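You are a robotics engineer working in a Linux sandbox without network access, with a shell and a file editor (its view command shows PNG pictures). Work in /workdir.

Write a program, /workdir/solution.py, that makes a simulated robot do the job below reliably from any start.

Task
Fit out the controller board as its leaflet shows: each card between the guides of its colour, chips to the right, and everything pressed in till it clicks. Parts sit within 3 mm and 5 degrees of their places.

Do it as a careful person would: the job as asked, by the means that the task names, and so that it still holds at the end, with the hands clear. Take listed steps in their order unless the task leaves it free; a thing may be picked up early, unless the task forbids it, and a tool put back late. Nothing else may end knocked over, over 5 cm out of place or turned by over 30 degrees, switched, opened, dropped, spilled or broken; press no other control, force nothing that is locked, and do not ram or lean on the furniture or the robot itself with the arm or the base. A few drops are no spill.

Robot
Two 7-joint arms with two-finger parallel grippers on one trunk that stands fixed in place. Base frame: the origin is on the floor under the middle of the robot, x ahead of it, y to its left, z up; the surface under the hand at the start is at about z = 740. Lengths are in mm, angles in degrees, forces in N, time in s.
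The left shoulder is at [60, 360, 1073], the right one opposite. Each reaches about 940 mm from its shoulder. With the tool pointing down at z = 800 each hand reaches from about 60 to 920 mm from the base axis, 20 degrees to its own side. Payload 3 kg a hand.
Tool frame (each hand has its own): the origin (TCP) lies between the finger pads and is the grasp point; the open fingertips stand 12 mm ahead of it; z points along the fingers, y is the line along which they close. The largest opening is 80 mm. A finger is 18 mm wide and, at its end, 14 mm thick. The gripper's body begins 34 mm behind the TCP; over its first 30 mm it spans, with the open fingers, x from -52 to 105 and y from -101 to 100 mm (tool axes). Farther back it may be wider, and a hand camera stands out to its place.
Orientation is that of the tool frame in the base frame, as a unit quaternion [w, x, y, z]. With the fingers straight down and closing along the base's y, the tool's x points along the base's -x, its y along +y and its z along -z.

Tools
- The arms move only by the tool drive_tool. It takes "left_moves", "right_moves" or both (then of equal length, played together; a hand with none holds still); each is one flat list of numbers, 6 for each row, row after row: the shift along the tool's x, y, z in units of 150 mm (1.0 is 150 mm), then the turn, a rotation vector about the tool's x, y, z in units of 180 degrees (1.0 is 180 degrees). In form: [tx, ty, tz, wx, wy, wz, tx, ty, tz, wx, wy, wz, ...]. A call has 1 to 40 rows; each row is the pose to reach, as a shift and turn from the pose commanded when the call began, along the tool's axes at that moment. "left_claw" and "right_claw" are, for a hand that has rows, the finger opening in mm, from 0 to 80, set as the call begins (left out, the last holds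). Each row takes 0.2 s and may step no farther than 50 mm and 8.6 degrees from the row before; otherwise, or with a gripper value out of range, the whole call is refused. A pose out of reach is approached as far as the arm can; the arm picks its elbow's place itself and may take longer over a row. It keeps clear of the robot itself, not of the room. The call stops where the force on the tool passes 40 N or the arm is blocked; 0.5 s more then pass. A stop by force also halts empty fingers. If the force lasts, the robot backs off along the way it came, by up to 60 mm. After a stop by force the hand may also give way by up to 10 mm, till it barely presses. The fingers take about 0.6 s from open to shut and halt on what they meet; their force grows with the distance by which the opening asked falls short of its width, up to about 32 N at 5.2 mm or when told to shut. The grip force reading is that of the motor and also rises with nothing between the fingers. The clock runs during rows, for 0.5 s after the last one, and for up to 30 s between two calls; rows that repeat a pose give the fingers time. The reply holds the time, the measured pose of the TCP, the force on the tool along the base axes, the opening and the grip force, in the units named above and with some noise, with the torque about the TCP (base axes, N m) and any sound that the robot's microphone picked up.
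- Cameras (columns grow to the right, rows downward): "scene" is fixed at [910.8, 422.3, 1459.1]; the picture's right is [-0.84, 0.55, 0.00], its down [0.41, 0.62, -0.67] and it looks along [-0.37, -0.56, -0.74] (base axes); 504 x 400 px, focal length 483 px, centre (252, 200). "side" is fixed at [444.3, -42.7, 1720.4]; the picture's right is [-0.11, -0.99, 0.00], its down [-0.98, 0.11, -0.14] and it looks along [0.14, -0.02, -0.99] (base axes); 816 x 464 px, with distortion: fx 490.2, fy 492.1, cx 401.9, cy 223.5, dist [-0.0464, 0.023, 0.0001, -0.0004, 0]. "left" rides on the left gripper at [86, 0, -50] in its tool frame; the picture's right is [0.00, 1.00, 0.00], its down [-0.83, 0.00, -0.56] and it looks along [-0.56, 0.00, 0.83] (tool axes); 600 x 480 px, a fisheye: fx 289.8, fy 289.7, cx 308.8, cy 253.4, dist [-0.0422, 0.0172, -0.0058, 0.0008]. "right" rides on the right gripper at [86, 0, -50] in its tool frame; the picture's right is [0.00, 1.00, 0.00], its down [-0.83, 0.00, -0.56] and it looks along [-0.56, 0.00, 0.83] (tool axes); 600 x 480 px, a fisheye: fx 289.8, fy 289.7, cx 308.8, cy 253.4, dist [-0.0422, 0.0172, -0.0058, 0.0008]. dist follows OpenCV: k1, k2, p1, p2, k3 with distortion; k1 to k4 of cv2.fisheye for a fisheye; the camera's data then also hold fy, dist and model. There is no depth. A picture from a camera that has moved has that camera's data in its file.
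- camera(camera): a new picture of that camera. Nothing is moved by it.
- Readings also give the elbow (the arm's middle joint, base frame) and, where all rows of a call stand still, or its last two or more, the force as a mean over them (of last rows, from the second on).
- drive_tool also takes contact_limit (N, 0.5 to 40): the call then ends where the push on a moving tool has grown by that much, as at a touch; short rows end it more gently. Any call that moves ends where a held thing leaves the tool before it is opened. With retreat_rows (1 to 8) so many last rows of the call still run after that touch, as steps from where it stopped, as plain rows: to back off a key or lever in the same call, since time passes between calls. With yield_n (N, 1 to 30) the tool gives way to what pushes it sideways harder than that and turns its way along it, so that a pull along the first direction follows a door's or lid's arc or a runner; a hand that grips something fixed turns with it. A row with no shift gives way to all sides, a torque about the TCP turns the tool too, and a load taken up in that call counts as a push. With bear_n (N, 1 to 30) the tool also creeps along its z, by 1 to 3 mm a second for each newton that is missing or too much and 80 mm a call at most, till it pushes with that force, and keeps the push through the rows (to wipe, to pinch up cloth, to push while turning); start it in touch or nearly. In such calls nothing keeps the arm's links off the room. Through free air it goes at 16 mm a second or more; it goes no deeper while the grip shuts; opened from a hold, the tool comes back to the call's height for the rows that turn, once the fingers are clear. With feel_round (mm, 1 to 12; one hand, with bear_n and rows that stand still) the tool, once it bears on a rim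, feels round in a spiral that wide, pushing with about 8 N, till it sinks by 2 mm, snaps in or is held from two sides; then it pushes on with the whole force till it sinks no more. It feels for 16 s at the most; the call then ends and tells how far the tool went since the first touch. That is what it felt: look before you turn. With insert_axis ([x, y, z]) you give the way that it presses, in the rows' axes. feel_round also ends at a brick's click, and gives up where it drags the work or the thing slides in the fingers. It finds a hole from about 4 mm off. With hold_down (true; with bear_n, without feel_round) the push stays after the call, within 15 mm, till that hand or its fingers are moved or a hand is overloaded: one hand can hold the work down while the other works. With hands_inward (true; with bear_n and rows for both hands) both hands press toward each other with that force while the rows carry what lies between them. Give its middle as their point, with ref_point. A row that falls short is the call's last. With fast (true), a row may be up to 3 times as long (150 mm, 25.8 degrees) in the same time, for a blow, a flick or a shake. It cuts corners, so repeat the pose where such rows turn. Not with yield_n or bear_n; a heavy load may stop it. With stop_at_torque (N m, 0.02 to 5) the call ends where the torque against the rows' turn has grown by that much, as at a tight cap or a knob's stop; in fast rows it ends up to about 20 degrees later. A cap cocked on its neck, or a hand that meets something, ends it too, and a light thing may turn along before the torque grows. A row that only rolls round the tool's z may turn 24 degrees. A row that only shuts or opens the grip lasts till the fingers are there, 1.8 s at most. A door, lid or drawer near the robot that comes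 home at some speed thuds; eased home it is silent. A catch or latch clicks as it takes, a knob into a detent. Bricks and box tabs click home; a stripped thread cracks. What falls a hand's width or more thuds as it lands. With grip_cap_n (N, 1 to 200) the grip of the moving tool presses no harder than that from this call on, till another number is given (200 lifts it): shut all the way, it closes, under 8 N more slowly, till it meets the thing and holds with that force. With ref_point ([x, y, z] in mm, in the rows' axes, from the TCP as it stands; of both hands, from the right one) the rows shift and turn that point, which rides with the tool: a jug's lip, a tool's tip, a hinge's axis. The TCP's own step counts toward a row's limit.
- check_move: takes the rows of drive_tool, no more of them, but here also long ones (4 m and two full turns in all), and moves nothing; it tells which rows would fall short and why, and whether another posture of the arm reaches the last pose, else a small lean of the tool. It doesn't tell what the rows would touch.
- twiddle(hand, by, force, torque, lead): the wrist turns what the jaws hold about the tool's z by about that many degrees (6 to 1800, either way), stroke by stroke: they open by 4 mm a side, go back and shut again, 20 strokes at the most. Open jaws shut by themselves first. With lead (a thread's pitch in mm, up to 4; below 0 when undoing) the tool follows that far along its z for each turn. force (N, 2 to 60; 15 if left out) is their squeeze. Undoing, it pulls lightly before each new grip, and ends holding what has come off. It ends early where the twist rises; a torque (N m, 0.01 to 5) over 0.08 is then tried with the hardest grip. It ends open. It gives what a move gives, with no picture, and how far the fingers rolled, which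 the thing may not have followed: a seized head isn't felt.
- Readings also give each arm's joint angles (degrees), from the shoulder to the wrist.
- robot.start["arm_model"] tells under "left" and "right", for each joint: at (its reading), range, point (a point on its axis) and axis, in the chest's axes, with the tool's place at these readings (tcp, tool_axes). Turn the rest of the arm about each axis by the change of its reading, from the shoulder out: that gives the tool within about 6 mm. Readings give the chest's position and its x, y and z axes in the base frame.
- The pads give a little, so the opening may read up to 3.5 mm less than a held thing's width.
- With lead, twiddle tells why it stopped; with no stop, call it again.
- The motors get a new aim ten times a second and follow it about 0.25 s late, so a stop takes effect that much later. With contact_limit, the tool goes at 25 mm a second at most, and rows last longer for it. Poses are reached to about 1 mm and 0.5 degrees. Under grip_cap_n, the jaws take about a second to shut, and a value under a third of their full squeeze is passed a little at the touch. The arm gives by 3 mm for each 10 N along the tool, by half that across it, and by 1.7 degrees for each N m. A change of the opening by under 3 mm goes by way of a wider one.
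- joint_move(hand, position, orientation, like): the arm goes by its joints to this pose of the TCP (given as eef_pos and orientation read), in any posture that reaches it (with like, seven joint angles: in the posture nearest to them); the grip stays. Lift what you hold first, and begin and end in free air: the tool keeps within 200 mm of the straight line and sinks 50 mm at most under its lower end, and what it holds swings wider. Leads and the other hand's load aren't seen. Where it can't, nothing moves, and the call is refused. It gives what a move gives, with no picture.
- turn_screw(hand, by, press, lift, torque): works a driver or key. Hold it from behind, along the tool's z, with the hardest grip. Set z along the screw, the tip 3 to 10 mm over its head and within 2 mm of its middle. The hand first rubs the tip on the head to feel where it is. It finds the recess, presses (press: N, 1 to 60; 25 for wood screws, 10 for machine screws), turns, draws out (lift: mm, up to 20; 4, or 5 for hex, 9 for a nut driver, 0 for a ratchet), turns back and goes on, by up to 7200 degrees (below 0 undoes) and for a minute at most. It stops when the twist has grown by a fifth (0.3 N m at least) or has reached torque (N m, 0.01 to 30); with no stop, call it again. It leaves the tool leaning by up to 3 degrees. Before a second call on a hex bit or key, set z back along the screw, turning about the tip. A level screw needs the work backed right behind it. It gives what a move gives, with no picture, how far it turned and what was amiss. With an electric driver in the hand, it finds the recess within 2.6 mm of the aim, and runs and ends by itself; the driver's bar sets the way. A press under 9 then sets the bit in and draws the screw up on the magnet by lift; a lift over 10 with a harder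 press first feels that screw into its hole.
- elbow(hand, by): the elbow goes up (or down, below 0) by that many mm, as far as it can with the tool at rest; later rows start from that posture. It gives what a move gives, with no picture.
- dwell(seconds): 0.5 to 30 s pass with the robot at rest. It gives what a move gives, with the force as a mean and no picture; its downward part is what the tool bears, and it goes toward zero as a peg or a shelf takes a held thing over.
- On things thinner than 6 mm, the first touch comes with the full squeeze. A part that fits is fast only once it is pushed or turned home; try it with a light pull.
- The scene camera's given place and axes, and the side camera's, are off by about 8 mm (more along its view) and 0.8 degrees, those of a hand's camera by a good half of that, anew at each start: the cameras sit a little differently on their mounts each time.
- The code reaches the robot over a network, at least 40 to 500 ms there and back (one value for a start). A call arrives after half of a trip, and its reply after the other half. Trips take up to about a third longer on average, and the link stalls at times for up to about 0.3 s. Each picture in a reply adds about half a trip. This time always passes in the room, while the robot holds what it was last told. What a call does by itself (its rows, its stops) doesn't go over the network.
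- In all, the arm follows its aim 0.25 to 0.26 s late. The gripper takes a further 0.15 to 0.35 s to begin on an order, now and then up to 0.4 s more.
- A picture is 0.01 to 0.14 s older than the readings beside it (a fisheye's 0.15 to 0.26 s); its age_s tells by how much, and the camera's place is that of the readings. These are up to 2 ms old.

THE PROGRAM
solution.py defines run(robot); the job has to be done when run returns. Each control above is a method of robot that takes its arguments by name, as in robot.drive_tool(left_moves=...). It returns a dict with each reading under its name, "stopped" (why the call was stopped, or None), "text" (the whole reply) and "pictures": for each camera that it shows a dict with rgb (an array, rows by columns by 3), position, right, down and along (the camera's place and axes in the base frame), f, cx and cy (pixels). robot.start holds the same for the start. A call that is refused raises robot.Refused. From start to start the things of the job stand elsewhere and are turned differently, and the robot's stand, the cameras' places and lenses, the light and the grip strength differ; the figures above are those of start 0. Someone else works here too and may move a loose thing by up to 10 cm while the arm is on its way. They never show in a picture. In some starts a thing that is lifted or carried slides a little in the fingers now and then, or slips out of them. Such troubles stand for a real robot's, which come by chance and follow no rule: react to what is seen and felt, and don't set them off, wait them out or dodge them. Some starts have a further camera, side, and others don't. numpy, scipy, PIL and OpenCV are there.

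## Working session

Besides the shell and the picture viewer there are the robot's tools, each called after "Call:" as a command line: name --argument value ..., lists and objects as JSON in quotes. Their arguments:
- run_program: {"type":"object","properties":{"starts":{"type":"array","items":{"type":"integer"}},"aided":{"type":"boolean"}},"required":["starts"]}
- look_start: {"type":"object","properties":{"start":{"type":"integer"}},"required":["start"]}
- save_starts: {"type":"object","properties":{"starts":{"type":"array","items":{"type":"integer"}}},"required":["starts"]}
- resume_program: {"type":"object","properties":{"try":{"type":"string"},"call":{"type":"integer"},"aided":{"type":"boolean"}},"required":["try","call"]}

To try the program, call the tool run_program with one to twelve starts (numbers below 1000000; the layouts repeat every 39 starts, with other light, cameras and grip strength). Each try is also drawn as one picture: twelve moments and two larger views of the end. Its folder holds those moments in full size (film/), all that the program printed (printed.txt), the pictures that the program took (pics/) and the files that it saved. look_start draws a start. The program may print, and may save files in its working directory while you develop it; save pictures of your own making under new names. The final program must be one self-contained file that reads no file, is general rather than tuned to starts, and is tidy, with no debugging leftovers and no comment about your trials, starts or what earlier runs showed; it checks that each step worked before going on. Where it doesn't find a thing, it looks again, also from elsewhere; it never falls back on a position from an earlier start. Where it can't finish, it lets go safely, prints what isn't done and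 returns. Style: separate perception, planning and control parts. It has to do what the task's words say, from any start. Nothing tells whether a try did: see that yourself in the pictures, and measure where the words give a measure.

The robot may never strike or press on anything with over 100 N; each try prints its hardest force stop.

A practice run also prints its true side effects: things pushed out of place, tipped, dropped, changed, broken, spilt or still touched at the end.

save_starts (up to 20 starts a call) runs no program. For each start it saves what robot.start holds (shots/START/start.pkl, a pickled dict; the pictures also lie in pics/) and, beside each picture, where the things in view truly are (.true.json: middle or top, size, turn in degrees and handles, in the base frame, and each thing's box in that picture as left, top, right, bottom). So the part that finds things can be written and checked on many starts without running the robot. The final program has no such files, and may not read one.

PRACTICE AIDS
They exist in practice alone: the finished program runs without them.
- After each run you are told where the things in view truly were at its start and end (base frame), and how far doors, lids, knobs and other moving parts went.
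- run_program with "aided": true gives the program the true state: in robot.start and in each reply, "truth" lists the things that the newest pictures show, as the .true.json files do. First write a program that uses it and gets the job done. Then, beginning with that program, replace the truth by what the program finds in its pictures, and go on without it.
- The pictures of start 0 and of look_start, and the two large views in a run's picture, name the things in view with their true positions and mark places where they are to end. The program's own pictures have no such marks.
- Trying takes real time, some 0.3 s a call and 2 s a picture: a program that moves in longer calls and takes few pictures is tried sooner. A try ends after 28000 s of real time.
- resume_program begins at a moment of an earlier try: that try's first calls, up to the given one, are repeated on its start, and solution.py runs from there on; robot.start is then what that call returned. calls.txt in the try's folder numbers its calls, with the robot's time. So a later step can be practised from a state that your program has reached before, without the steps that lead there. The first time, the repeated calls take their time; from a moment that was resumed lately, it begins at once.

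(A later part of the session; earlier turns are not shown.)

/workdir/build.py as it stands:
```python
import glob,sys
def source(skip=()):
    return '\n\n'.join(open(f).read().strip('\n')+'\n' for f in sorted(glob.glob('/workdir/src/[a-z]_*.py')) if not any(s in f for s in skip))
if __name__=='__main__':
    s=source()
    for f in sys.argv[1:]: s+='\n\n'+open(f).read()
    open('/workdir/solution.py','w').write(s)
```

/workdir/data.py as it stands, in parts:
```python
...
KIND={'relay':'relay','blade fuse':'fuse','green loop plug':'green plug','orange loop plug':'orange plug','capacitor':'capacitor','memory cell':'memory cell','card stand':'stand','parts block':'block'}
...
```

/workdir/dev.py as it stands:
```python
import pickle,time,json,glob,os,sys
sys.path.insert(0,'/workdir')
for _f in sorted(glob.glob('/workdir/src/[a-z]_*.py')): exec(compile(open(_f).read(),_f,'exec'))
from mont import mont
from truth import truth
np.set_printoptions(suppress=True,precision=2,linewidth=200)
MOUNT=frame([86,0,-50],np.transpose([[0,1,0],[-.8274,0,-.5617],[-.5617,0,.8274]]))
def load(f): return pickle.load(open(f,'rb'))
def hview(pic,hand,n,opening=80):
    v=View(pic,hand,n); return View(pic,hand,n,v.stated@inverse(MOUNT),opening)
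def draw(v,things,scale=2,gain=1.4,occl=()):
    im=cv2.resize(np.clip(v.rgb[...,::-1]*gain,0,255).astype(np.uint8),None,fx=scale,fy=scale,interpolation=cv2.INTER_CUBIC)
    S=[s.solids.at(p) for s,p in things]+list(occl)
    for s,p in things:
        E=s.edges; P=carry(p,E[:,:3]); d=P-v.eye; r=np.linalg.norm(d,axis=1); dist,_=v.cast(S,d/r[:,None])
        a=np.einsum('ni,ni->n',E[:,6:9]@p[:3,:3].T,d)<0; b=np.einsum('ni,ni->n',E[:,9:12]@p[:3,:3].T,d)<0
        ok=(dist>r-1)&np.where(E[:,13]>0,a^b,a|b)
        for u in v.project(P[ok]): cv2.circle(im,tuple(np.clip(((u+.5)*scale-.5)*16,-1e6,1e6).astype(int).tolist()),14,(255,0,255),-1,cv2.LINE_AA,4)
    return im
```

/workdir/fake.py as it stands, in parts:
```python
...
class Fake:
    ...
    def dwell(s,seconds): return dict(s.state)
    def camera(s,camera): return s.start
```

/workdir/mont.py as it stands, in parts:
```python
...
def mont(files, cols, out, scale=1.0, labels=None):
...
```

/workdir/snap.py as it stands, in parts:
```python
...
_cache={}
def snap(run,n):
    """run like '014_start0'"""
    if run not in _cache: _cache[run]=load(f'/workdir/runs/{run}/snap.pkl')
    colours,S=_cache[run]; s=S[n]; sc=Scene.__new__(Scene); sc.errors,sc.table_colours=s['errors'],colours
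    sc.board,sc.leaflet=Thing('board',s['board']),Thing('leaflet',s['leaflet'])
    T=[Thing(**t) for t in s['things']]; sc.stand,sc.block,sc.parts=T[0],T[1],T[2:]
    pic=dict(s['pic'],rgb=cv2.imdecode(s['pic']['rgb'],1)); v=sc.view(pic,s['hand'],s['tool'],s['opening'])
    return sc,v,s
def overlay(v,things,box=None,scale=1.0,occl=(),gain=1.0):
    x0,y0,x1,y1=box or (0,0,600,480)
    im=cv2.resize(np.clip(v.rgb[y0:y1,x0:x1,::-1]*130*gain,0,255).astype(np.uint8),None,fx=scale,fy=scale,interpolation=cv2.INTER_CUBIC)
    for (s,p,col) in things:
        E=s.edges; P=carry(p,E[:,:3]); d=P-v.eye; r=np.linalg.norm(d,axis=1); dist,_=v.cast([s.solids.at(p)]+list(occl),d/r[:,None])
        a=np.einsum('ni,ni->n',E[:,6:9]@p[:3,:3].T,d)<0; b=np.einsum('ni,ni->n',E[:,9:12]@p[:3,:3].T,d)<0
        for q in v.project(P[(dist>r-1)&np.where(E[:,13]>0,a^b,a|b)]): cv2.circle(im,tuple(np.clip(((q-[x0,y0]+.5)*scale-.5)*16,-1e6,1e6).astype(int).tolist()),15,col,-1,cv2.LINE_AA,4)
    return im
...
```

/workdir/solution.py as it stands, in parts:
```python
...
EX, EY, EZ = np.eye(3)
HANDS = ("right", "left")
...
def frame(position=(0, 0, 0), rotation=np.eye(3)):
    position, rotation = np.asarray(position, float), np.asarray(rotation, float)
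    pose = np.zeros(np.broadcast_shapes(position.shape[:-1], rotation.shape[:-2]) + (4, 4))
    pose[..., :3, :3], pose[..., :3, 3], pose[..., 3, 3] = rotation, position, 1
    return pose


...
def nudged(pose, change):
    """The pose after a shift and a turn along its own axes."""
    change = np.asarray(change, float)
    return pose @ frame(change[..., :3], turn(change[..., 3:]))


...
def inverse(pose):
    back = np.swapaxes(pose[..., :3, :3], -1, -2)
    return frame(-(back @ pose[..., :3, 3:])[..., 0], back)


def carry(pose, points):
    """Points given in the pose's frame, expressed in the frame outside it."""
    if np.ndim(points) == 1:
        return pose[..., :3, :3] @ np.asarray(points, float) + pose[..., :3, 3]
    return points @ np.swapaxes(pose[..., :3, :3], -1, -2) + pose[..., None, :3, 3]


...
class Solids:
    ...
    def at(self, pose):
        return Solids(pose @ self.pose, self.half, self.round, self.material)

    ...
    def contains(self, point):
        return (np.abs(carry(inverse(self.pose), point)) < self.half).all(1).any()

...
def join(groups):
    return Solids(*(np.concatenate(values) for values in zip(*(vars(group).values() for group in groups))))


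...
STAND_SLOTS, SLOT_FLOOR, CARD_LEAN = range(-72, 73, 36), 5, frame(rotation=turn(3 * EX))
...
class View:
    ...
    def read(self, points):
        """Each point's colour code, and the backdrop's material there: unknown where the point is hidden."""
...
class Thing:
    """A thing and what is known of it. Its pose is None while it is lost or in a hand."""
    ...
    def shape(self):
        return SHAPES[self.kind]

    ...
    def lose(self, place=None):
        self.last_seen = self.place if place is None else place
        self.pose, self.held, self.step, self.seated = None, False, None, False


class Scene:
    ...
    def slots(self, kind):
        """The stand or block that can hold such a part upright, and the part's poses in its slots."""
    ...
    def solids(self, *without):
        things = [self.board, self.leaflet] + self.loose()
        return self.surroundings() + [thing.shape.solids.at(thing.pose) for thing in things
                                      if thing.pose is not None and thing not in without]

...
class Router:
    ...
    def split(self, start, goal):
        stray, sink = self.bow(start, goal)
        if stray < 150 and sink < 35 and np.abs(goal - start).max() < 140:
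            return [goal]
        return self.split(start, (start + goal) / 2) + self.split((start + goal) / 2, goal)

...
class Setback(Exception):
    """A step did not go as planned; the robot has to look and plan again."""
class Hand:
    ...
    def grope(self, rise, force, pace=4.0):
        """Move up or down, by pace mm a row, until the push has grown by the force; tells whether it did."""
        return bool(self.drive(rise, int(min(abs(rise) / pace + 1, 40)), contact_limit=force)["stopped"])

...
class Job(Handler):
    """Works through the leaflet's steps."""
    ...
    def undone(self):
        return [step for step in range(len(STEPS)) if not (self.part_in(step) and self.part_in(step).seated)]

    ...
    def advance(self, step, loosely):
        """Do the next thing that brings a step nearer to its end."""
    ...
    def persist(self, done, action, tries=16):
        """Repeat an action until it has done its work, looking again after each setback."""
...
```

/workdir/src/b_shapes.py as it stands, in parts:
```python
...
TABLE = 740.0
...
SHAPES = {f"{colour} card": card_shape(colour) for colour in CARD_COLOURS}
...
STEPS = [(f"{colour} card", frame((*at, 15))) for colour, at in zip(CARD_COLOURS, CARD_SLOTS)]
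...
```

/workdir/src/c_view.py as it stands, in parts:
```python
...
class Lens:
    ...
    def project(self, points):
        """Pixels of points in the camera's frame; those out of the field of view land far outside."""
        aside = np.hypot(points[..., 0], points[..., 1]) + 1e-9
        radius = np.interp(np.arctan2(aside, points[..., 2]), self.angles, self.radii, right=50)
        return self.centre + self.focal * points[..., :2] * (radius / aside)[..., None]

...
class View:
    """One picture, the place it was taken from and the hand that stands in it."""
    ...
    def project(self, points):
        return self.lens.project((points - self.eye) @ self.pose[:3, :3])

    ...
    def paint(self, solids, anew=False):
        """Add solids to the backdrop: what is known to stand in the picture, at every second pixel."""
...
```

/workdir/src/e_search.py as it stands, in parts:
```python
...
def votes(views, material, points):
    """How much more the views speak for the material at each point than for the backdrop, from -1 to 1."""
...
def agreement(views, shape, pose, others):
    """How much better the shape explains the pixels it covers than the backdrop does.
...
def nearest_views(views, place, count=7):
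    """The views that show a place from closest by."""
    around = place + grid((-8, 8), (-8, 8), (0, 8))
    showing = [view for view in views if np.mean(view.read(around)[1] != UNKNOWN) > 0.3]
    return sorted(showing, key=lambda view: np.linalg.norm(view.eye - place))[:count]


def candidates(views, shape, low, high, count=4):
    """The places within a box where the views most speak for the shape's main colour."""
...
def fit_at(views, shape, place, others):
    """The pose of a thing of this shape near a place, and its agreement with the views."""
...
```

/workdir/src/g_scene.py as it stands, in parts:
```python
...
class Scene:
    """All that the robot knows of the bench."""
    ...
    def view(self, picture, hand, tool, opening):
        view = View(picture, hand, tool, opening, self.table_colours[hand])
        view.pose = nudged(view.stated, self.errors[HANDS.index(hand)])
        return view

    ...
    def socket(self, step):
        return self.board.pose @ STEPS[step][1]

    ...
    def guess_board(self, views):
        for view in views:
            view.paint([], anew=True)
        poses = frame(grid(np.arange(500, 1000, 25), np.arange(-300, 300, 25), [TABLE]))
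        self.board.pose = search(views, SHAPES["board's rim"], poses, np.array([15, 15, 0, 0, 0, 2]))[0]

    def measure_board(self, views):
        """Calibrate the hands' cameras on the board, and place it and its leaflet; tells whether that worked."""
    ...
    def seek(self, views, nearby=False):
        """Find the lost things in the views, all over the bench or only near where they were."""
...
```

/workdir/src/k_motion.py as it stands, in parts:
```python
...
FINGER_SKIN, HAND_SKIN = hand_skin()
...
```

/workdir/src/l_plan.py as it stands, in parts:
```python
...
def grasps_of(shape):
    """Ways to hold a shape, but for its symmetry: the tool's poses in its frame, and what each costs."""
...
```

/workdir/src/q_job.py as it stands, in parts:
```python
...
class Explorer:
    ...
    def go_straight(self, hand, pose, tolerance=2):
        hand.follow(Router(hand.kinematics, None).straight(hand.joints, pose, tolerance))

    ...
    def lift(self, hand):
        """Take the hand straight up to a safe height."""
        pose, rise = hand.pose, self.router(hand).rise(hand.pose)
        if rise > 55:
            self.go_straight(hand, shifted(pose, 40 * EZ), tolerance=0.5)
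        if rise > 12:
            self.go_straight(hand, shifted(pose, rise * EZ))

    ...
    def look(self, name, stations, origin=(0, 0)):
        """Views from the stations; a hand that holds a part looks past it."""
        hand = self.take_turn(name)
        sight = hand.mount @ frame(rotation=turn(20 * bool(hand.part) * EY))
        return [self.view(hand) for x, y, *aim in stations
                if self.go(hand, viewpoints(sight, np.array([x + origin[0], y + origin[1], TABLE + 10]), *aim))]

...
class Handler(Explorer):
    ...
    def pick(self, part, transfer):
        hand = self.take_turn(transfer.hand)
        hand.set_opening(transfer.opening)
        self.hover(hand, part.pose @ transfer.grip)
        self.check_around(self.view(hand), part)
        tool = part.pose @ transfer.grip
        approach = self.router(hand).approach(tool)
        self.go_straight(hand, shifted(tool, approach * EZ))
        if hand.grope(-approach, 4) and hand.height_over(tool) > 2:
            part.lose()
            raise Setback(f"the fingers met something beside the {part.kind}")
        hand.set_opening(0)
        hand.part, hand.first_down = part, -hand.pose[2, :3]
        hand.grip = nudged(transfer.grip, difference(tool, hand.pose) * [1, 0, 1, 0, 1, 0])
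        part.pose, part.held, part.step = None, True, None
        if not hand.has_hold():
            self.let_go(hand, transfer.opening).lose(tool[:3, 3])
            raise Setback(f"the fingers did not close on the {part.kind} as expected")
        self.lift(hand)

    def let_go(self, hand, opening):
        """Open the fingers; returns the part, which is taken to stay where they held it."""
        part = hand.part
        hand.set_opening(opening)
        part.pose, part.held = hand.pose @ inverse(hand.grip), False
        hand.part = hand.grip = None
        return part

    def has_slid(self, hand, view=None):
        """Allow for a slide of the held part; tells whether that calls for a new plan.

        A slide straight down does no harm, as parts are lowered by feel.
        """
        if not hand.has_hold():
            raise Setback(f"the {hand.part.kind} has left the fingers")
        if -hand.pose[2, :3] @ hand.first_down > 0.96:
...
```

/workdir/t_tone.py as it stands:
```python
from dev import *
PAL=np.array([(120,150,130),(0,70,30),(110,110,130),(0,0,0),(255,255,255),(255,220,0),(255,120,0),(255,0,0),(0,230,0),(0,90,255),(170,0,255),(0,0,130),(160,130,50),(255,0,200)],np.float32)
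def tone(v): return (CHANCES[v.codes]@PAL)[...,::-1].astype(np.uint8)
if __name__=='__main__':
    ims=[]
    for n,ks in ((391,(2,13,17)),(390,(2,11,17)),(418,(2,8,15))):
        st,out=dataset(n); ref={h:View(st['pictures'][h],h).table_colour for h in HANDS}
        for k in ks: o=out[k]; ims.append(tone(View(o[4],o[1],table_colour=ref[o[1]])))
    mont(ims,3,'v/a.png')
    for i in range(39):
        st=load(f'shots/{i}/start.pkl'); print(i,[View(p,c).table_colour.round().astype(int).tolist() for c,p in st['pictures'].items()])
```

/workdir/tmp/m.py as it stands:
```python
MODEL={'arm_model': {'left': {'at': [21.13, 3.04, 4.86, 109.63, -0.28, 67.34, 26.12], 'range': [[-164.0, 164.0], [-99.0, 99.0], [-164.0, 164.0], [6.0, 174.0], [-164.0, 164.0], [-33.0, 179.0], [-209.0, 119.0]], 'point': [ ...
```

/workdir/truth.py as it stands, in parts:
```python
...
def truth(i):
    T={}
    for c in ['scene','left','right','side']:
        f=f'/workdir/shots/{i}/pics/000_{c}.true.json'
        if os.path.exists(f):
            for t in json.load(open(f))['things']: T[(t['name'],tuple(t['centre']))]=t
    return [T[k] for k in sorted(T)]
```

```bash
cd /workdir && cat > res.py <<'EOF'
"""python res.py RUN N [extra.py]: build a dev solution that goes on from snap N of a run; prints the call to resume at."""
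import sys,pickle,base64,zlib,numpy as np
from build import source
run,n=sys.argv[1],int(sys.argv[2])
colours,S=pickle.load(open(f'runs/{run}/snap.pkl','rb')); s={k:v for k,v in S[n].items() if k not in('pic','truth')}
def plain(v):
    if isinstance(v,dict): return {k:plain(x) for k,x in v.items()}
    if isinstance(v,list): return [plain(x) for x in v]
    if isinstance(v,np.ndarray): return 'ARR'+repr(v.tolist())+'RRA'
    if isinstance(v,np.generic): return v.item()
    return v
text=repr(plain([colours,s])).replace("'ARR","np.array(").replace("RRA'",")")
pre=open('tmp/m.py').read()+f'''
COL,STATE={text}
_init=Job.__init__
def _resumed(self,robot):
    r=robot.dwell(seconds=0.5)
    robot.start=dict(r,arm_model=MODEL['arm_model'],pictures={{h:robot.camera(camera=h)['pictures'][h] for h in HANDS}})
    _init(self,robot); sc=self.scene; sc.table_colours,sc.errors=COL,STATE['errors']
    sc.board.pose,sc.leaflet.pose=STATE['board'],STATE['leaflet']
    T=[Thing(**t) for t in STATE['things']]; sc.stand,sc.block,sc.parts=T[0],T[1],T[2:]
    if STATE['kind']:
        h=self.hands[STATE['hand']]; h.part=[t for t in T if t.held][0]; h.grip=STATE['grip']; h.first_down=-h.pose[2,:3]
Job.__init__=_resumed
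'''
open('solution.py','w').write(source()+'\n\n'+pre+''.join('\n\n'+open(f).read() for f in ['log.py']+sys.argv[3:]))
print('call',s['call'],open(f'runs/{run}/calls.txt').read().split('\n')[s['call']-1])
EOF
python - <<'EOF'
import re
p='src/q_job.py'; s=open(p).read()
s=s.replace('''            raise Setback(f"the fingers did not close on the {part.kind} as expected")
        self.lift(hand)
''','''            raise Setback(f"the fingers did not close on the {part.kind} as expected")
        self.draw_out(hand, transfer.opening)
        self.lift(hand)

    def draw_out(self, hand, opening):
        """Raise the part gently. One that leans in a slot is first stood upright, or it would jam there."""
        pose, holder = hand.pose @ inverse(hand.grip), self.scene.slots(hand.part.kind)[0]
        if holder and pose[2, 2] > 0.98 and holder.shape.solids.at(holder.pose).contains(pose[:3, 3]):
            pivot = frame(carry(pose, (holder.shape.height - SLOT_FLOOR) / 2 * EZ))
            righting = np.append(np.zeros(3), np.degrees(np.cross(pose[:3, 2], EZ)))
            self.go_straight(hand, nudged(pivot, righting) @ inverse(pivot) @ hand.pose)
        start = hand.pose
        if hand.grope(28, 2.5):
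            self.go_straight(hand, start)
            part = self.let_go(hand, opening)
            part.lose()
            raise Setback(f"the {part.kind} is caught on something")
''')
open(p,'w').write(s)
EOF
cat > tmp/x1.py <<'EOF'
def _work(self):
    for step in self.undone()[:1]:
        self.persist(lambda: step not in self.undone(), lambda: self.advance(step, loosely=False), tries=2)
Job.work=_work
Job.withdraw=lambda s:None
EOF
python res.py 018_start481 16 tmp/x1.py
```

```text
call 67 67 121.5 s camera
```

Call:
resume_program --try "018_start481" --call 67 --aided true

```text
start 481: the program ran to its end; ended at 152 s after 23 calls; force stops 0; side effects: none; picture: runs/019_start481/film.png
truly, at the start (base frame, mm): white circuit card middle [625.0, 13.0, 787.0], turned -90.0 degrees; red circuit card middle [625.0, -61.0, 787.0], turned -90.0 degrees; yellow circuit card middle [625.0, 83.0, 787.0], turned -90.0 degrees; green circuit card middle [625.0, -25.0, 787.0], turned -90.0 degrees; blue circuit card middle [625.0, 47.0, 787.0], turned -90.0 degrees; relay middle [476.0, -233.0, 762.0], turned 56.0 degrees; blade fuse middle [837.0, -356.0, 744.0], turned 61.0 degrees; relay middle [511.0, -89.0, 762.0], turned -152.0 degrees; blade fuse middle [664.0, -117.0, 744.0], turned -127.0 degrees; green loop plug middle [532.0, -176.0, 759.0], turned -152.0 degrees; orange loop plug middle [595.0, -353.0, 759.0], turned -172.0 degrees; capacitor middle [729.0, -405.0, 763.0], turned -72.0 degrees; memory cell middle [547.0, -438.0, 757.0], turned -32.0 degrees; card stand middle [625.0, 15.0, 753.0], turned -90.0 degrees; parts block middle [625.0, -219.0, 747.0], turned -90.0 degrees
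truly, at the end (base frame, mm): white circuit card middle [788.0, 34.0, 797.0], turned -90.0 degrees; red circuit card middle [788.0, -3.0, 797.0], turned -90.0 degrees; yellow circuit card middle [625.0, 83.0, 787.0], turned -90.0 degrees; green circuit card middle [625.0, -25.0, 787.0], turned -90.0 degrees; blue circuit card middle [625.0, 47.0, 787.0], turned -90.0 degrees; relay middle [476.0, -233.0, 762.0], turned 56.0 degrees; blade fuse middle [837.0, -356.0, 744.0], turned 61.0 degrees; relay middle [511.0, -89.0, 762.0], turned -152.0 degrees; blade fuse middle [664.0, -117.0, 744.0], turned -127.0 degrees; green loop plug middle [532.0, -176.0, 759.0], turned -152.0 degrees; orange loop plug middle [595.0, -353.0, 759.0], turned -172.0 degrees; capacitor middle [729.0, -405.0, 763.0], turned -72.0 degrees; memory cell middle [547.0, -438.0, 757.0], turned -32.0 degrees; card stand middle [625.0, 15.0, 753.0], turned -90.0 degrees; controller leaflet middle [989.0, -152.0, 873.0], turned -87.0 degrees; parts block middle [625.0, -219.0, 747.0], turned -90.0 degrees
Not done: yellow card, green card, blue card, relay, relay, memory cell, capacitor, fuse, fuse, orange plug, green plug.
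cpu 4 sim 152 calls 20
```

```bash
cd /workdir && cat runs/019_start481/log.txt | cut -c1-170; cat > t_l.py <<'EOF'
from snap import *
def pic(f):
    p=json.load(open(f[:-3]+'json')); p['rgb']=cv2.imread(f)[...,::-1]; return p
F=sorted(glob.glob('runs/018_start469/pics/*.png'))
st=load('shots/1/start.pkl'); st['pictures']={f.split('_')[-1][:-4]:pic(f) for f in F if '/000_' in f}
F=[f for f in F if '/000_' not in f]; sc=Scene(st)
def V(f,o):
    p=pic(f); h=f.split('_')[-1][:-4]; return sc.view(p,h,View(p,h).stated@inverse(MOUNT),o)
vs=[V(f,80) for f in F[:14]]; sc.guess_board(sc.first_views+vs[:4]); print(sc.measure_board(vs)); sc.seek(vs)
for step in range(7):
    p=[p for p in sc.parts if p.kind==STEPS[step][0] and p.step is None][0]; p.step,p.seated,p.pose=step,True,sc.socket(step)
c=sc.parts[7]; c.lose(np.array([695,-153,860.]))
vs=[V(f,0) for f in F[-4:]]
t=time.time(); sc.seek(vs,nearby=True); print(time.time()-t,c.pose)
del sc.first_views; pickle.dump(sc,open('tmp/sc469.pkl','wb'))
ims=[]
for v in vs:
    q=v.project(c.place).astype(int); ims.append(overlay(v,[],(q[0]-36,q[1]-36,q[0]+39,q[1]+39),4,gain=1.4))
for n in (1,12,7,9):
    sc_,v,s=snap('018_start478',n); q=v.project(np.array([709,228,765.])).astype(int); print(q); x,y=np.clip(q-150,0,[300,180]); ims.append(overlay(v,[],(x,y,x+300,y+300),1))
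mont(ims,4,'v/a.png')
sc=snap('018_start478',14)[0]; print([(t.kind,t.place) for t in sc.parts if t.kind=='relay'])
EOF
python t_l.py
```

```text
PICK #0 red card [625.6,-60.8,821.4] left w13 open22 tilt15 cost8.1
    #1 126s l drive [625.2,-61.,865.4] F[-0.6,0.,0.6] w22.0 
    v0 track red card [0.3,-0.,-0.] [-0.,-0.,-0.1] g0.72
    #6 132s l grope4 [625.1,-60.,828.6] F[0.4,0.4,0.9] w22.0 
    #7 133s l drive [625.3,-60.3,828.8] F[-0.2,0.2,-0.7] w12.0 
    #9 136s l grope2.5 [624.2,-56.3,856.9] F[0.8,0.,0.] w12.0 
  PLACE #11 home tool[788.1,-1.9,838.9] tilt15 rel19
    v1 TRUE [1.,-0.7,-0.] tilt 1 vs 0
    #17 145s l grope3 [788.,-2.1,881.2] F[-0.2,0.5,-1.5] w12.0 the force on the tool changed by as much as was as
    #18 150s l feel22/3 [788.3,-1.6,839.1] F[-0.7,0.1,1.1] w12.0 first touch: [0.2, 0.3, -0.8] heard: snap it sank and bears again, or is held from two sides
    #19 151s l drive [788.2,-1.6,839.1] F[-0.5,-0.5,-0.8] w19.3 
True
1.66599702835083 [[  -0.11   -0.12    0.99  732.07]
 [   0.83   -0.56    0.02 -127.55]
 [   0.55    0.82    0.16  759.52]
 [   0.      0.      0.      1.  ]]
[335 213]
[257  -6]
[263 511]
[376 430]
[('relay', array([482.87, -60.82, 767.5 ])), ('relay', array([ 973.52, -200.69,  767.5 ]))]
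```

View /workdir/v/a.png

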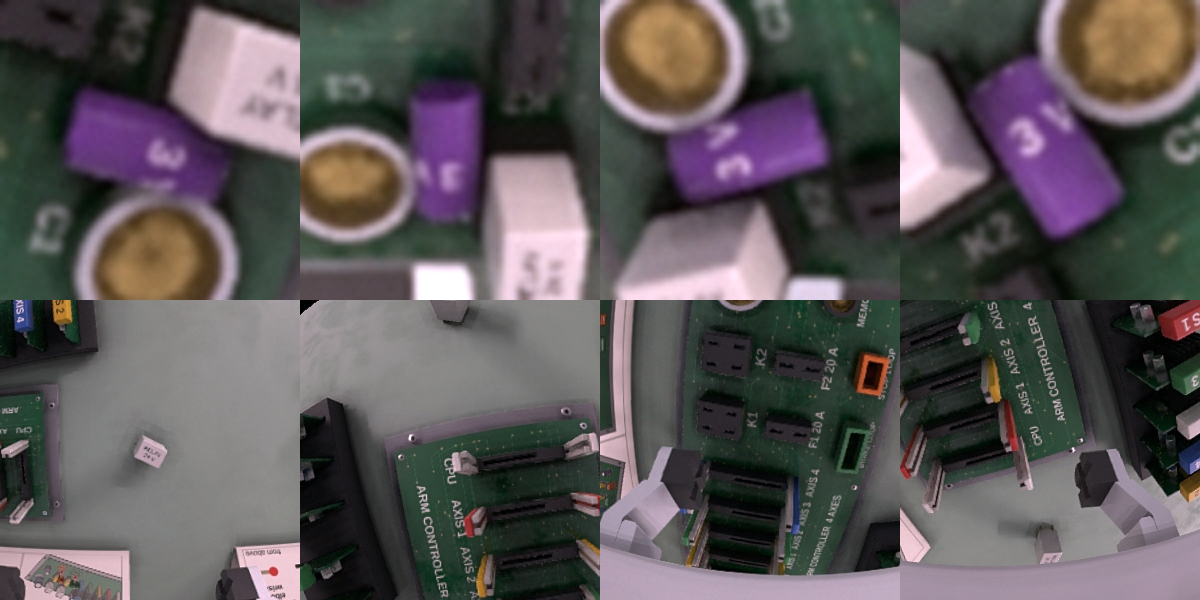

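```bash
cd /workdir && cat t_scene.py par.sh; cat > t_f.py <<'EOF'
from snap import *
run=sys.argv[1]
sc=snap(run,14)[0]; vs=[snap(run,n)[1] for n in range(14)]
for v in vs: v.pose=nudged(v.stated,sc.errors[HANDS.index(v.camera)])
R=[t for t in sc.parts if t.kind=='relay']
print('leaflet',sc.leaflet.pose[:3,3],[r.place for r in R])
for r in R: r.pose=None
for v in vs: v.paint(sc.solids(),anew=True)
low,high=sc.board.pose[:2, 3] + [(-440, -540), (270, 440)]
for b,t in [(TABLE + 4, TABLE + 38), (TABLE + 38, TABLE + 66), (TABLE + 70, TABLE + 95)]:
    for place in candidates(vs,R[0].shape,(*low,b),(*high,t),8):
        t0=time.time(); pose,gain=fit_at(vs,R[0].shape,place,sc.solids())
        print(place,votes(vs,R[0].shape.colour,place[None]),None if pose is None else (carry(pose,R[0].shape.body),round(pose[2,2],2),agreement(nearest_views(vs,place),R[0].shape,pose,sc.solids())),round(time.time()-t0,1))
EOF
python t_f.py 018_start478
```

```text
from data import *
for n in map(int,sys.argv[1:]):
    sc,V,tags,TT=restore(n); S=[v for v,t in zip(V,tags) if t=='survey']; t=time.time()
    sc.seek(S)
    print(n,round(time.time()-t,1),report(sc,TT),flush=True)
    pickle.dump([t.pose for t in sc.loose()],open(f'tmp/p{n}.pkl','wb'))
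#!/bin/bash
# par.sh script args... : split args over two processes
export OMP_NUM_THREADS=1 OPENBLAS_NUM_THREADS=1; s=$1; shift; a=("$@"); h=$(( (${#a[@]}+1)/2 ))
python $s "${a[@]:0:$h}" > tmp/o1 2>&1 & python $s "${a[@]:$h}" > tmp/o2 2>&1; wait; cat tmp/o1 tmp/o2
leaflet [847.41  -4.79 740.23] [array([482.87, -60.82, 767.5 ]), array([ 973.52, -200.69,  767.5 ])]
[478.92 -56.13 770.69] [0.76] (array([482.83, -60.82, 767.5 ]), np.float64(1.0), (np.float64(0.5672943130598387), np.float64(7016.90462311986))) 1.9
[712.42 235.33 771.71] [0.74] (array([709.36, 227.8 , 767.5 ]), np.float64(1.0), (np.float64(0.47989664678469174), np.float64(6091.055528674887))) 1.7
[ 977.08 -196.73  756.  ] [0.43] (array([ 973.07, -201.11,  767.5 ]), np.float64(1.0), (np.float64(0.7529646619998657), np.float64(1274.392422264046))) 0.3
[ 949.51 -202.49  763.7 ] [0.43] (array([ 972.05, -200.67,  767.5 ]), np.float64(1.0), (np.float64(0.7658209001170467), np.float64(1265.6588379778423))) 0.3
[ 926.62 -202.58  748.8 ] [0.43] (array([ 959.39, -202.93,  767.5 ]), np.float64(1.0), (np.float64(0.7938081855466281), np.float64(1178.0292694562277))) 0.3
[ 985.74 -203.    774.  ] [0.42] (array([ 970.78, -201.16,  767.5 ]), np.float64(1.0), (np.float64(0.7572289116858876), np.float64(1285.9578436154075))) 0.3
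[ 577.41 -206.43  759.08] [0.] (array([ 585.36, -195.31,  767.5 ]), np.float64(1.0), (np.float64(0.3486146796587573), np.float64(379.20272241951903))) 1.8
[ 907.43 -207.59  762.68] [0.38] (array([ 950.25, -203.95,  767.5 ]), np.float64(1.0), (np.float64(0.8080628425122343), np.float64(1108.3682424928907))) 0.3
[482.54 -58.57 781.37] [0.85] (array([482.83, -60.81, 767.5 ]), np.float64(1.0), (np.float64(0.5665952435963689), np.float64(7019.443194598787))) 1.4
[708.94 227.98 782.39] [0.83] (array([709.34, 227.8 , 767.5 ]), np.float64(1.0), (np.float64(0.4802326514145966), np.float64(6090.612504002405))) 1.2
[ 950.65 -207.2   788.42] [0.38] (array([ 966.17, -203.89,  771.23]), np.float64(0.98), (np.float64(0.7680374556762517), np.float64(1288.8464676068136))) 0.2
[ 981.52 -201.23  779.16] [0.41] (array([ 972.89, -200.95,  767.5 ]), np.float64(1.0), (np.float64(0.7712274589760363), np.float64(1261.3550651054363))) 0.3
[ 926.77 -215.69  799.45] [0.31] (array([ 943.8 , -209.59,  786.31]), np.float64(1.0), (np.float64(0.7792124456706786), np.float64(1198.304743227183))) 0.2
[853.16 194.33 783.4 ] [0.5] (array([859.61, 193.13, 769.09]), np.float64(0.98), (np.float64(0.8380316426059192), np.float64(312.0351016101223))) 0.5
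[699.07 211.31 797.66] [0.33] (array([709.32, 227.8 , 767.5 ]), np.float64(1.0), (np.float64(0.4789332307064427), np.float64(6100.420537483277))) 1.0
[ 904.98 -208.86  783.89] [0.43] (array([ 937.29, -204.61,  767.5 ]), np.float64(1.0), (np.float64(0.7963263721659345), np.float64(1064.5195372935343))) 0.4
[ 923.62 -220.96  817.69] [0.43] (array([ 932.37, -215.63,  797.24]), np.float64(0.99), (np.float64(0.7867023063685044), np.float64(1161.151900307897))) 0.2
[ 947.62 -209.82  810.  ] [0.22] (array([ 939.48, -211.51,  793.41]), np.float64(-0.35), (np.float64(0.7834997370423736), np.float64(1209.8557841689596))) 0.2
[324.31 374.35 826.15] [0.42] (array([326.54, 375.49, 824.35]), np.float64(-0.4), (np.float64(0.0336548371556664), np.float64(382.2655534981977))) 0.2
[821.6  183.04 818.28] [0.] (array([813.45, 176.49, 812.48]), np.float64(0.99), (np.float64(0.9780953416053895), np.float64(122.65740201225954))) 0.2
[812.87 101.61 815.62] [0.5] (array([829.24, 107.12, 804.3 ]), np.float64(-0.35), (np.float64(0.8441736614413489), np.float64(106.9071309578535))) 0.2
[851.21 192.9  812.38] [0.] (array([839.4 , 185.78, 801.68]), np.float64(0.98), (np.float64(0.9639921484852604), np.float64(131.34857696431231))) 0.2
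[800.08  70.8  831.08] [0.5] (array([813.23,  68.68, 825.32]), np.float64(-0.72), (np.float64(0.4484197134952681), np.float64(97.47174783755905))) 0.5
[ 863.9  -489.22  824.47] [0.48] (array([ 887.02, -494.22,  810.22]), np.float64(1.0), (np.float64(0.7790522157957193), np.float64(95.53344828315224))) 0.2
```

```bash
cd /workdir && cat > t_g.py <<'EOF'
from snap import *
for k,s in SHAPES.items():
    if s.entry and k in('red card','relay','memory cell','capacitor','fuse','orange plug','green plug'):
        t=time.time(); g,c=grasps_of(s); print(k,len(g),len(np.unique(g[:,:3,:3].round(3)+0,axis=0)),round(time.time()-t,1),len(s.skin))
print(len(HAND_SKIN),len(FINGER_SKIN))
import collections
R=collections.defaultdict(list)
for run in sorted(glob.glob('runs/01[58]_*/snap.pkl')):
    run=run.split('/')[1]; S=load(f'runs/{run}/snap.pkl')[1]
    for n,s in enumerate(S):
        if s['kind']:
            sc,v,s=snap(run,n); sh=SHAPES[s['kind']]
            g,a=agreement([v],sh,s['tool']@inverse(s['grip']),sc.solids()); R[s['kind'].split()[-1]].append((round(g,2),int(a),run[-3:],n))
    import snap as sn; sn._cache.clear()
for k,v in R.items(): print(k,len(v),sorted(v)[:9],np.median([x[0] for x in v]))
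EOF
python t_g.py; grep -n "def restore" -A22 data.py; grep -n "def report" -A16 data.py; cat N13; cat t_plan.py fake.py | head -70
```

```text
red card 3814 168 1.4 1142
relay 14942 216 1.7 416
memory cell 7362 86 0.7 282
capacitor 6504 86 0.8 642
fuse 11058 216 1.2 208
orange plug 12525 216 1.2 270
green plug 12464 216 1.3 376
1069 464
card 252 [(np.float64(-0.41), 360, '485', 57), (np.float64(-0.4), 386, '485', 102), (np.float64(-0.39), 377, '485', 162), (np.float64(-0.39), 380, '485', 87), (np.float64(-0.39), 390, '485', 132), (np.float64(-0.38), 374, '485', 192), (np.float64(-0.38), 378, '485', 117), (np.float64(-0.38), 380, '485', 42), (np.float64(-0.38), 380, '485', 177)] 0.47
relay 62 [(np.float64(0.0), 0, '444', 56), (np.float64(0.0), 0, '456', 16), (np.float64(0.0), 0, '456', 40), (np.float64(0.0), 0, '477', 27), (np.float64(0.3), 798, '471', 29), (np.float64(0.33), 487, '456', 15), (np.float64(0.35), 928, '434', 43), (np.float64(0.39), 811, '444', 53), (np.float64(0.42), 874, '444', 51)] 0.76
cell 26 [(np.float64(0.0), 0, '479', 34), (np.float64(0.23), 23, '482', 47), (np.float64(0.7), 429, '436', 43), (np.float64(0.71), 467, '434', 47), (np.float64(0.75), 473, '434', 49), (np.float64(0.77), 471, '456', 43), (np.float64(0.78), 453, '471', 32), (np.float64(0.81), 465, '444', 68), (np.float64(0.83), 461, '444', 70)] 0.845
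capacitor 25 [(np.float64(0.0), 0, '482', 49), (np.float64(0.51), 829, '456', 47), (np.float64(0.64), 833, '456', 48), (np.float64(0.64), 1146, '434', 53), (np.float64(0.66), 790, '436', 49), (np.float64(0.67), 1129, '436', 47), (np.float64(0.68), 1061, '471', 34), (np.float64(0.7), 1141, '434', 52), (np.float64(0.71), 229, 'rt0', 55)] 0.78
fuse 193 [(np.float64(0.0), 0, '456', 60), (np.float64(0.0), 0, '477', 39), (np.float64(0.0), 0, '482', 56), (np.float64(0.05), 482, '456', 107), (np.float64(0.05), 484, '456', 105), (np.float64(0.06), 475, '456', 106), (np.float64(0.07), 484, '456', 104), (np.float64(0.15), 460, '456', 84), (np.float64(0.2), 482, '456', 87)] 0.68
plug 44 [(np.float64(0.02), 412, '434', 82), (np.float64(0.19), 355, '444', 106), (np.float64(0.22), 374, 'rt0', 92), (np.float64(0.28), 370, '434', 83), (np.float64(0.29), 360, '479', 54), (np.float64(0.35), 430, '436', 76), (np.float64(0.36), 414, '434', 81), (np.float64(0.37), 445, '471', 50), (np.float64(0.39), 439, '484', 51)] 0.555
56:def restore(n):
57-    st,out=dataset(n); sc=Scene(st); sc.errors,sc.board.pose,sc.leaflet.pose,P=load(f'/workdir/tmp/s{n}.pkl')
58-    V=[sc.view(o[4],o[1],o[2],o[3]) for o in out]
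59-    for v,p in zip(V,P): v.pose=p
60-    return sc,V,[o[0] for o in out],truth_things(alltruth(st,out))
61-N13=(432,433,434,436,437,440,441,444,450,451,455,456)
35:def report(sc,TT,lim=(1.6,3.5)):
36-    out=[]
37-    for th in sc.loose():
38-        if th.pose is None: out.append(f'{th.kind}: LOST'); continue
39-        E=[pose_err(k,th.pose,P) for k,P in TT if k==th.kind]
40-        if not E: continue
41-        d,a=min(E,key=lambda e:np.linalg.norm(e[0]))
42-        if th.kind=='fuse' and a>20 and np.linalg.norm(d)<12: continue
43-        if np.linalg.norm(d)>lim[0] or a>lim[1] or th.step is not None: out.append(f'{th.kind}: {d.round(1)} {a:.0f}deg')
44-    return '; '.join(out)
45-from t_tone import tone
46-def crop(v,things,centre,half=32,out=200,occl=(),gain=1.0):
47-    u=v.project(centre); r=max(8,int(half*v.lens.focal[0]/np.linalg.norm(centre-v.eye))); sc=out/(2*r)
48-    M=np.array([[sc,0,(r-u[0])*sc],[0,sc,(r-u[1])*sc]])
49-    im=cv2.warpAffine(np.clip(v.rgb[...,::-1]*130*gain,0,255).astype(np.uint8),M,(out,out),flags=cv2.INTER_CUBIC)
50-    S=[s.solids.at(p) for s,p in things[:1]]+list(occl)
51-    for (s,p),col in zip(things,((255,0,255),(0,255,255),(255,255,0))):
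432 433 434 436 437 440 441 444 450 451 455 456
from data import *
from fake import Fake
for n in map(int,sys.argv[1:]):
    sc,V,tags,TT=restore(n)
    for t,p in zip(sc.loose(),load(f'tmp/p{n}.pkl')): t.pose=p
    R=Fake(n%39); J=Job(R); J.scene=sc; t0=time.time(); early=J.shut_in(); print(n,sc.board.pose[:2,3].round(),early,round(time.time()-t0,1))
    out=[]
    for step,loosely in [(s,True) for s in early]+[(s,False) for s in range(13)]:
        kind=STEPS[step][0]; socket=sc.socket(step); t0=time.time(); txt=kind.split()[0]+':'
        for k in range(6):
            part=J.part_in(step)
            if part and (loosely or part.seated): break
            if part:
                p=Planner(J.arms,sc.solids(part),part.shape).press(socket); txt+=' press'+(p[0][0]+'%d'%np.degrees(np.arccos(min(1,-p[1][2,2]))) if p else 'NONE'); part.seated=True; part.pose=socket; continue
            try: part,tr=J.next_transfer(kind,socket_stops(SHAPES[kind],socket)[loosely:])
            except Setback as e: txt+=' FAIL'; break
            tl=lambda P: round(np.degrees(np.arccos(min(1,-P[2,2]))))
            w=width_at(part.shape,tr.grip)
            txt+=f" {'' if part.kind==kind else '('+part.kind+')'}{tr.hand[0]}{w:.0f}+{tr.opening-w:.0f}/{tl(part.pose@tr.grip)}>{tr.stop.way}{tl(tr.target@tr.grip)}+{tr.release-w:.0f} z{tr.grip[2,3]-part.shape.body[2]-part.shape.half[2]:.0f} c{tr.cost:.1f}"
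            part.pose=tr.target
            if tr.stop.final: part.step=step; part.seated=tr.stop.way=='home'
        out.append(txt+f' [{time.time()-t0:.0f}s]')
    print('  '+' | '.join(out),flush=True)
from dev import *
class Fake:
    class Refused(Exception): pass
    def __init__(s,i):
        s.start=load(f'/workdir/shots/{i}/start.pkl'); s.start['truth']=truth(i); s.state=dict(s.start,stopped=None); s.n=0
    def joint_move(s,hand,position,orientation,like):
        s.n+=1; s.state.update({hand+'_eef_pos':position,hand+'_orientation':orientation,hand+'_joint angles':like}); return dict(s.state)
    def drive_tool(s,**k):
        for h in HANDS:
            if h+'_claw' in k: s.state[h+'_grip_width']=k[h+'_claw']
        return dict(s.state)
    def dwell(s,seconds): return dict(s.state)
    def camera(s,camera): return s.start
```

```bash
cd /workdir && cat > t_m.py <<'EOF'
from snap import *
import snap as sn
for run in sorted(glob.glob('runs/01[58]_*/snap.pkl')):
    run=run.split('/')[1]; S=load(f'runs/{run}/snap.pkl')[1]; n=int(run.split('start')[1])
    first={}; out=[]
    T0=[(t['name'],np.array(t['centre'])) for t in truth(n%39)]
    seen=set()
    for i,s in enumerate(S[:17]):
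        for t in s['truth'] or []:
            c=np.array(t['centre']); d=[np.linalg.norm(c-p) for k,p in T0 if k==t['name']]
            if d and min(d)>3 and (t['name'],) not in seen and t['name'] in KIND and not (s['kind'] and KIND[t['name']]==s['kind']): seen.add((t['name'],)); out.append((i,t['name'],c.tolist(),round(min(d))))
    print(run,out)
EOF
python t_m.py; grep -h "LOST" runs/01[58]_*/log.txt | head -30
```

```text
015_start0 []
015_start434 []
015_start436 []
015_start437 []
015_start444 []
015_start456 []
018_start470 [(16, 'white circuit card', [738.0, 135.0, 797.0], 187)]
018_start471 [(16, 'white circuit card', [738.0, 134.0, 797.0], 187)]
018_start474 [(16, 'white circuit card', [738.0, 135.0, 797.0], 176)]
018_start477 [(16, 'white circuit card', [738.0, 134.0, 797.0], 185)]
018_start478 [(16, 'white circuit card', [738.0, 84.0, 797.0], 171)]
018_start479 [(16, 'white circuit card', [738.0, 135.0, 797.0], 183)]
018_start480 [(16, 'white circuit card', [738.0, 135.0, 797.0], 210)]
018_start481 [(16, 'white circuit card', [788.0, 34.0, 797.0], 165)]
018_start482 [(16, 'white circuit card', [738.0, 85.0, 797.0], 227)]
018_start484 [(16, 'white circuit card', [738.0, 135.0, 797.0], 178)]
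018_start485 [(16, 'relay', [863.0, -58.0, 784.0], 232)]
    v67 LOST ['fuse']
    v20 LOST ['yellow card']
    v58 LOST ['relay']
    v19 LOST ['stand', 'yellow card', 'blue card']
    v38 LOST ['yellow card', 'blue card']
    v25 LOST ['stand', 'yellow card', 'blue card']
```

```bash
cd /workdir && cat > t_m.py <<'EOF'
from snap import *
for run in sorted(glob.glob('runs/01[58]_*/snap.pkl')):
    run=run.split('/')[1]; S=load(f'runs/{run}/snap.pkl')[1]; n=int(run.split('start')[1])
    out=[]; T0=[(t['name'],np.array(t['centre'])) for t in truth(n%39)]; seen=set(); held=set()
    for i,s in enumerate(S):
        held.add(s['kind'])
        for t in s['truth'] or []:
            c=np.array(t['centre']); d=[np.linalg.norm(c-p) for k,p in T0 if k==t['name']]
            if d and min(d)>3 and t['name'] not in seen and KIND.get(t['name']) not in held-{None}: seen.add(t['name']); out.append((i,t['name'],c.round().tolist(),round(min(d))))
    print(run,out)
EOF
python t_m.py
```

```text
015_start0 [(67, 'parts block', [570.0, -114.0, 747.0], 6)]
015_start434 []
015_start436 []
015_start437 []
015_start444 []
015_start456 []
018_start470 [(21, 'green circuit card', [505.0, -38.0, 746.0], 117)]
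018_start471 []
018_start474 []
018_start477 []
018_start478 []
018_start479 []
018_start480 []
018_start481 [(17, 'yellow circuit card', [748.0, 139.0, 880.0], 164), (17, 'green circuit card', [759.0, 32.0, 893.0], 180), (17, 'blue circuit card', [752.0, 103.0, 884.0], 169), (17, 'card stand', [734.0, 63.0, 864.0], 163), (18, 'blade fuse', [670.0, -133.0, 744.0], 17)]
018_start482 [(19, 'yellow circuit card', [526.0, 119.0, 775.0], 23)]
018_start484 [(19, 'yellow circuit card', [555.0, 239.0, 794.0], 15)]
018_start485 [(23, 'yellow circuit card', [795.0, 238.0, 878.0], 200), (23, 'green circuit card', [808.0, 132.0, 892.0], 218), (23, 'blue circuit card', [799.0, 203.0, 883.0], 206), (23, 'card stand', [782.0, 162.0, 862.0], 196)]
```

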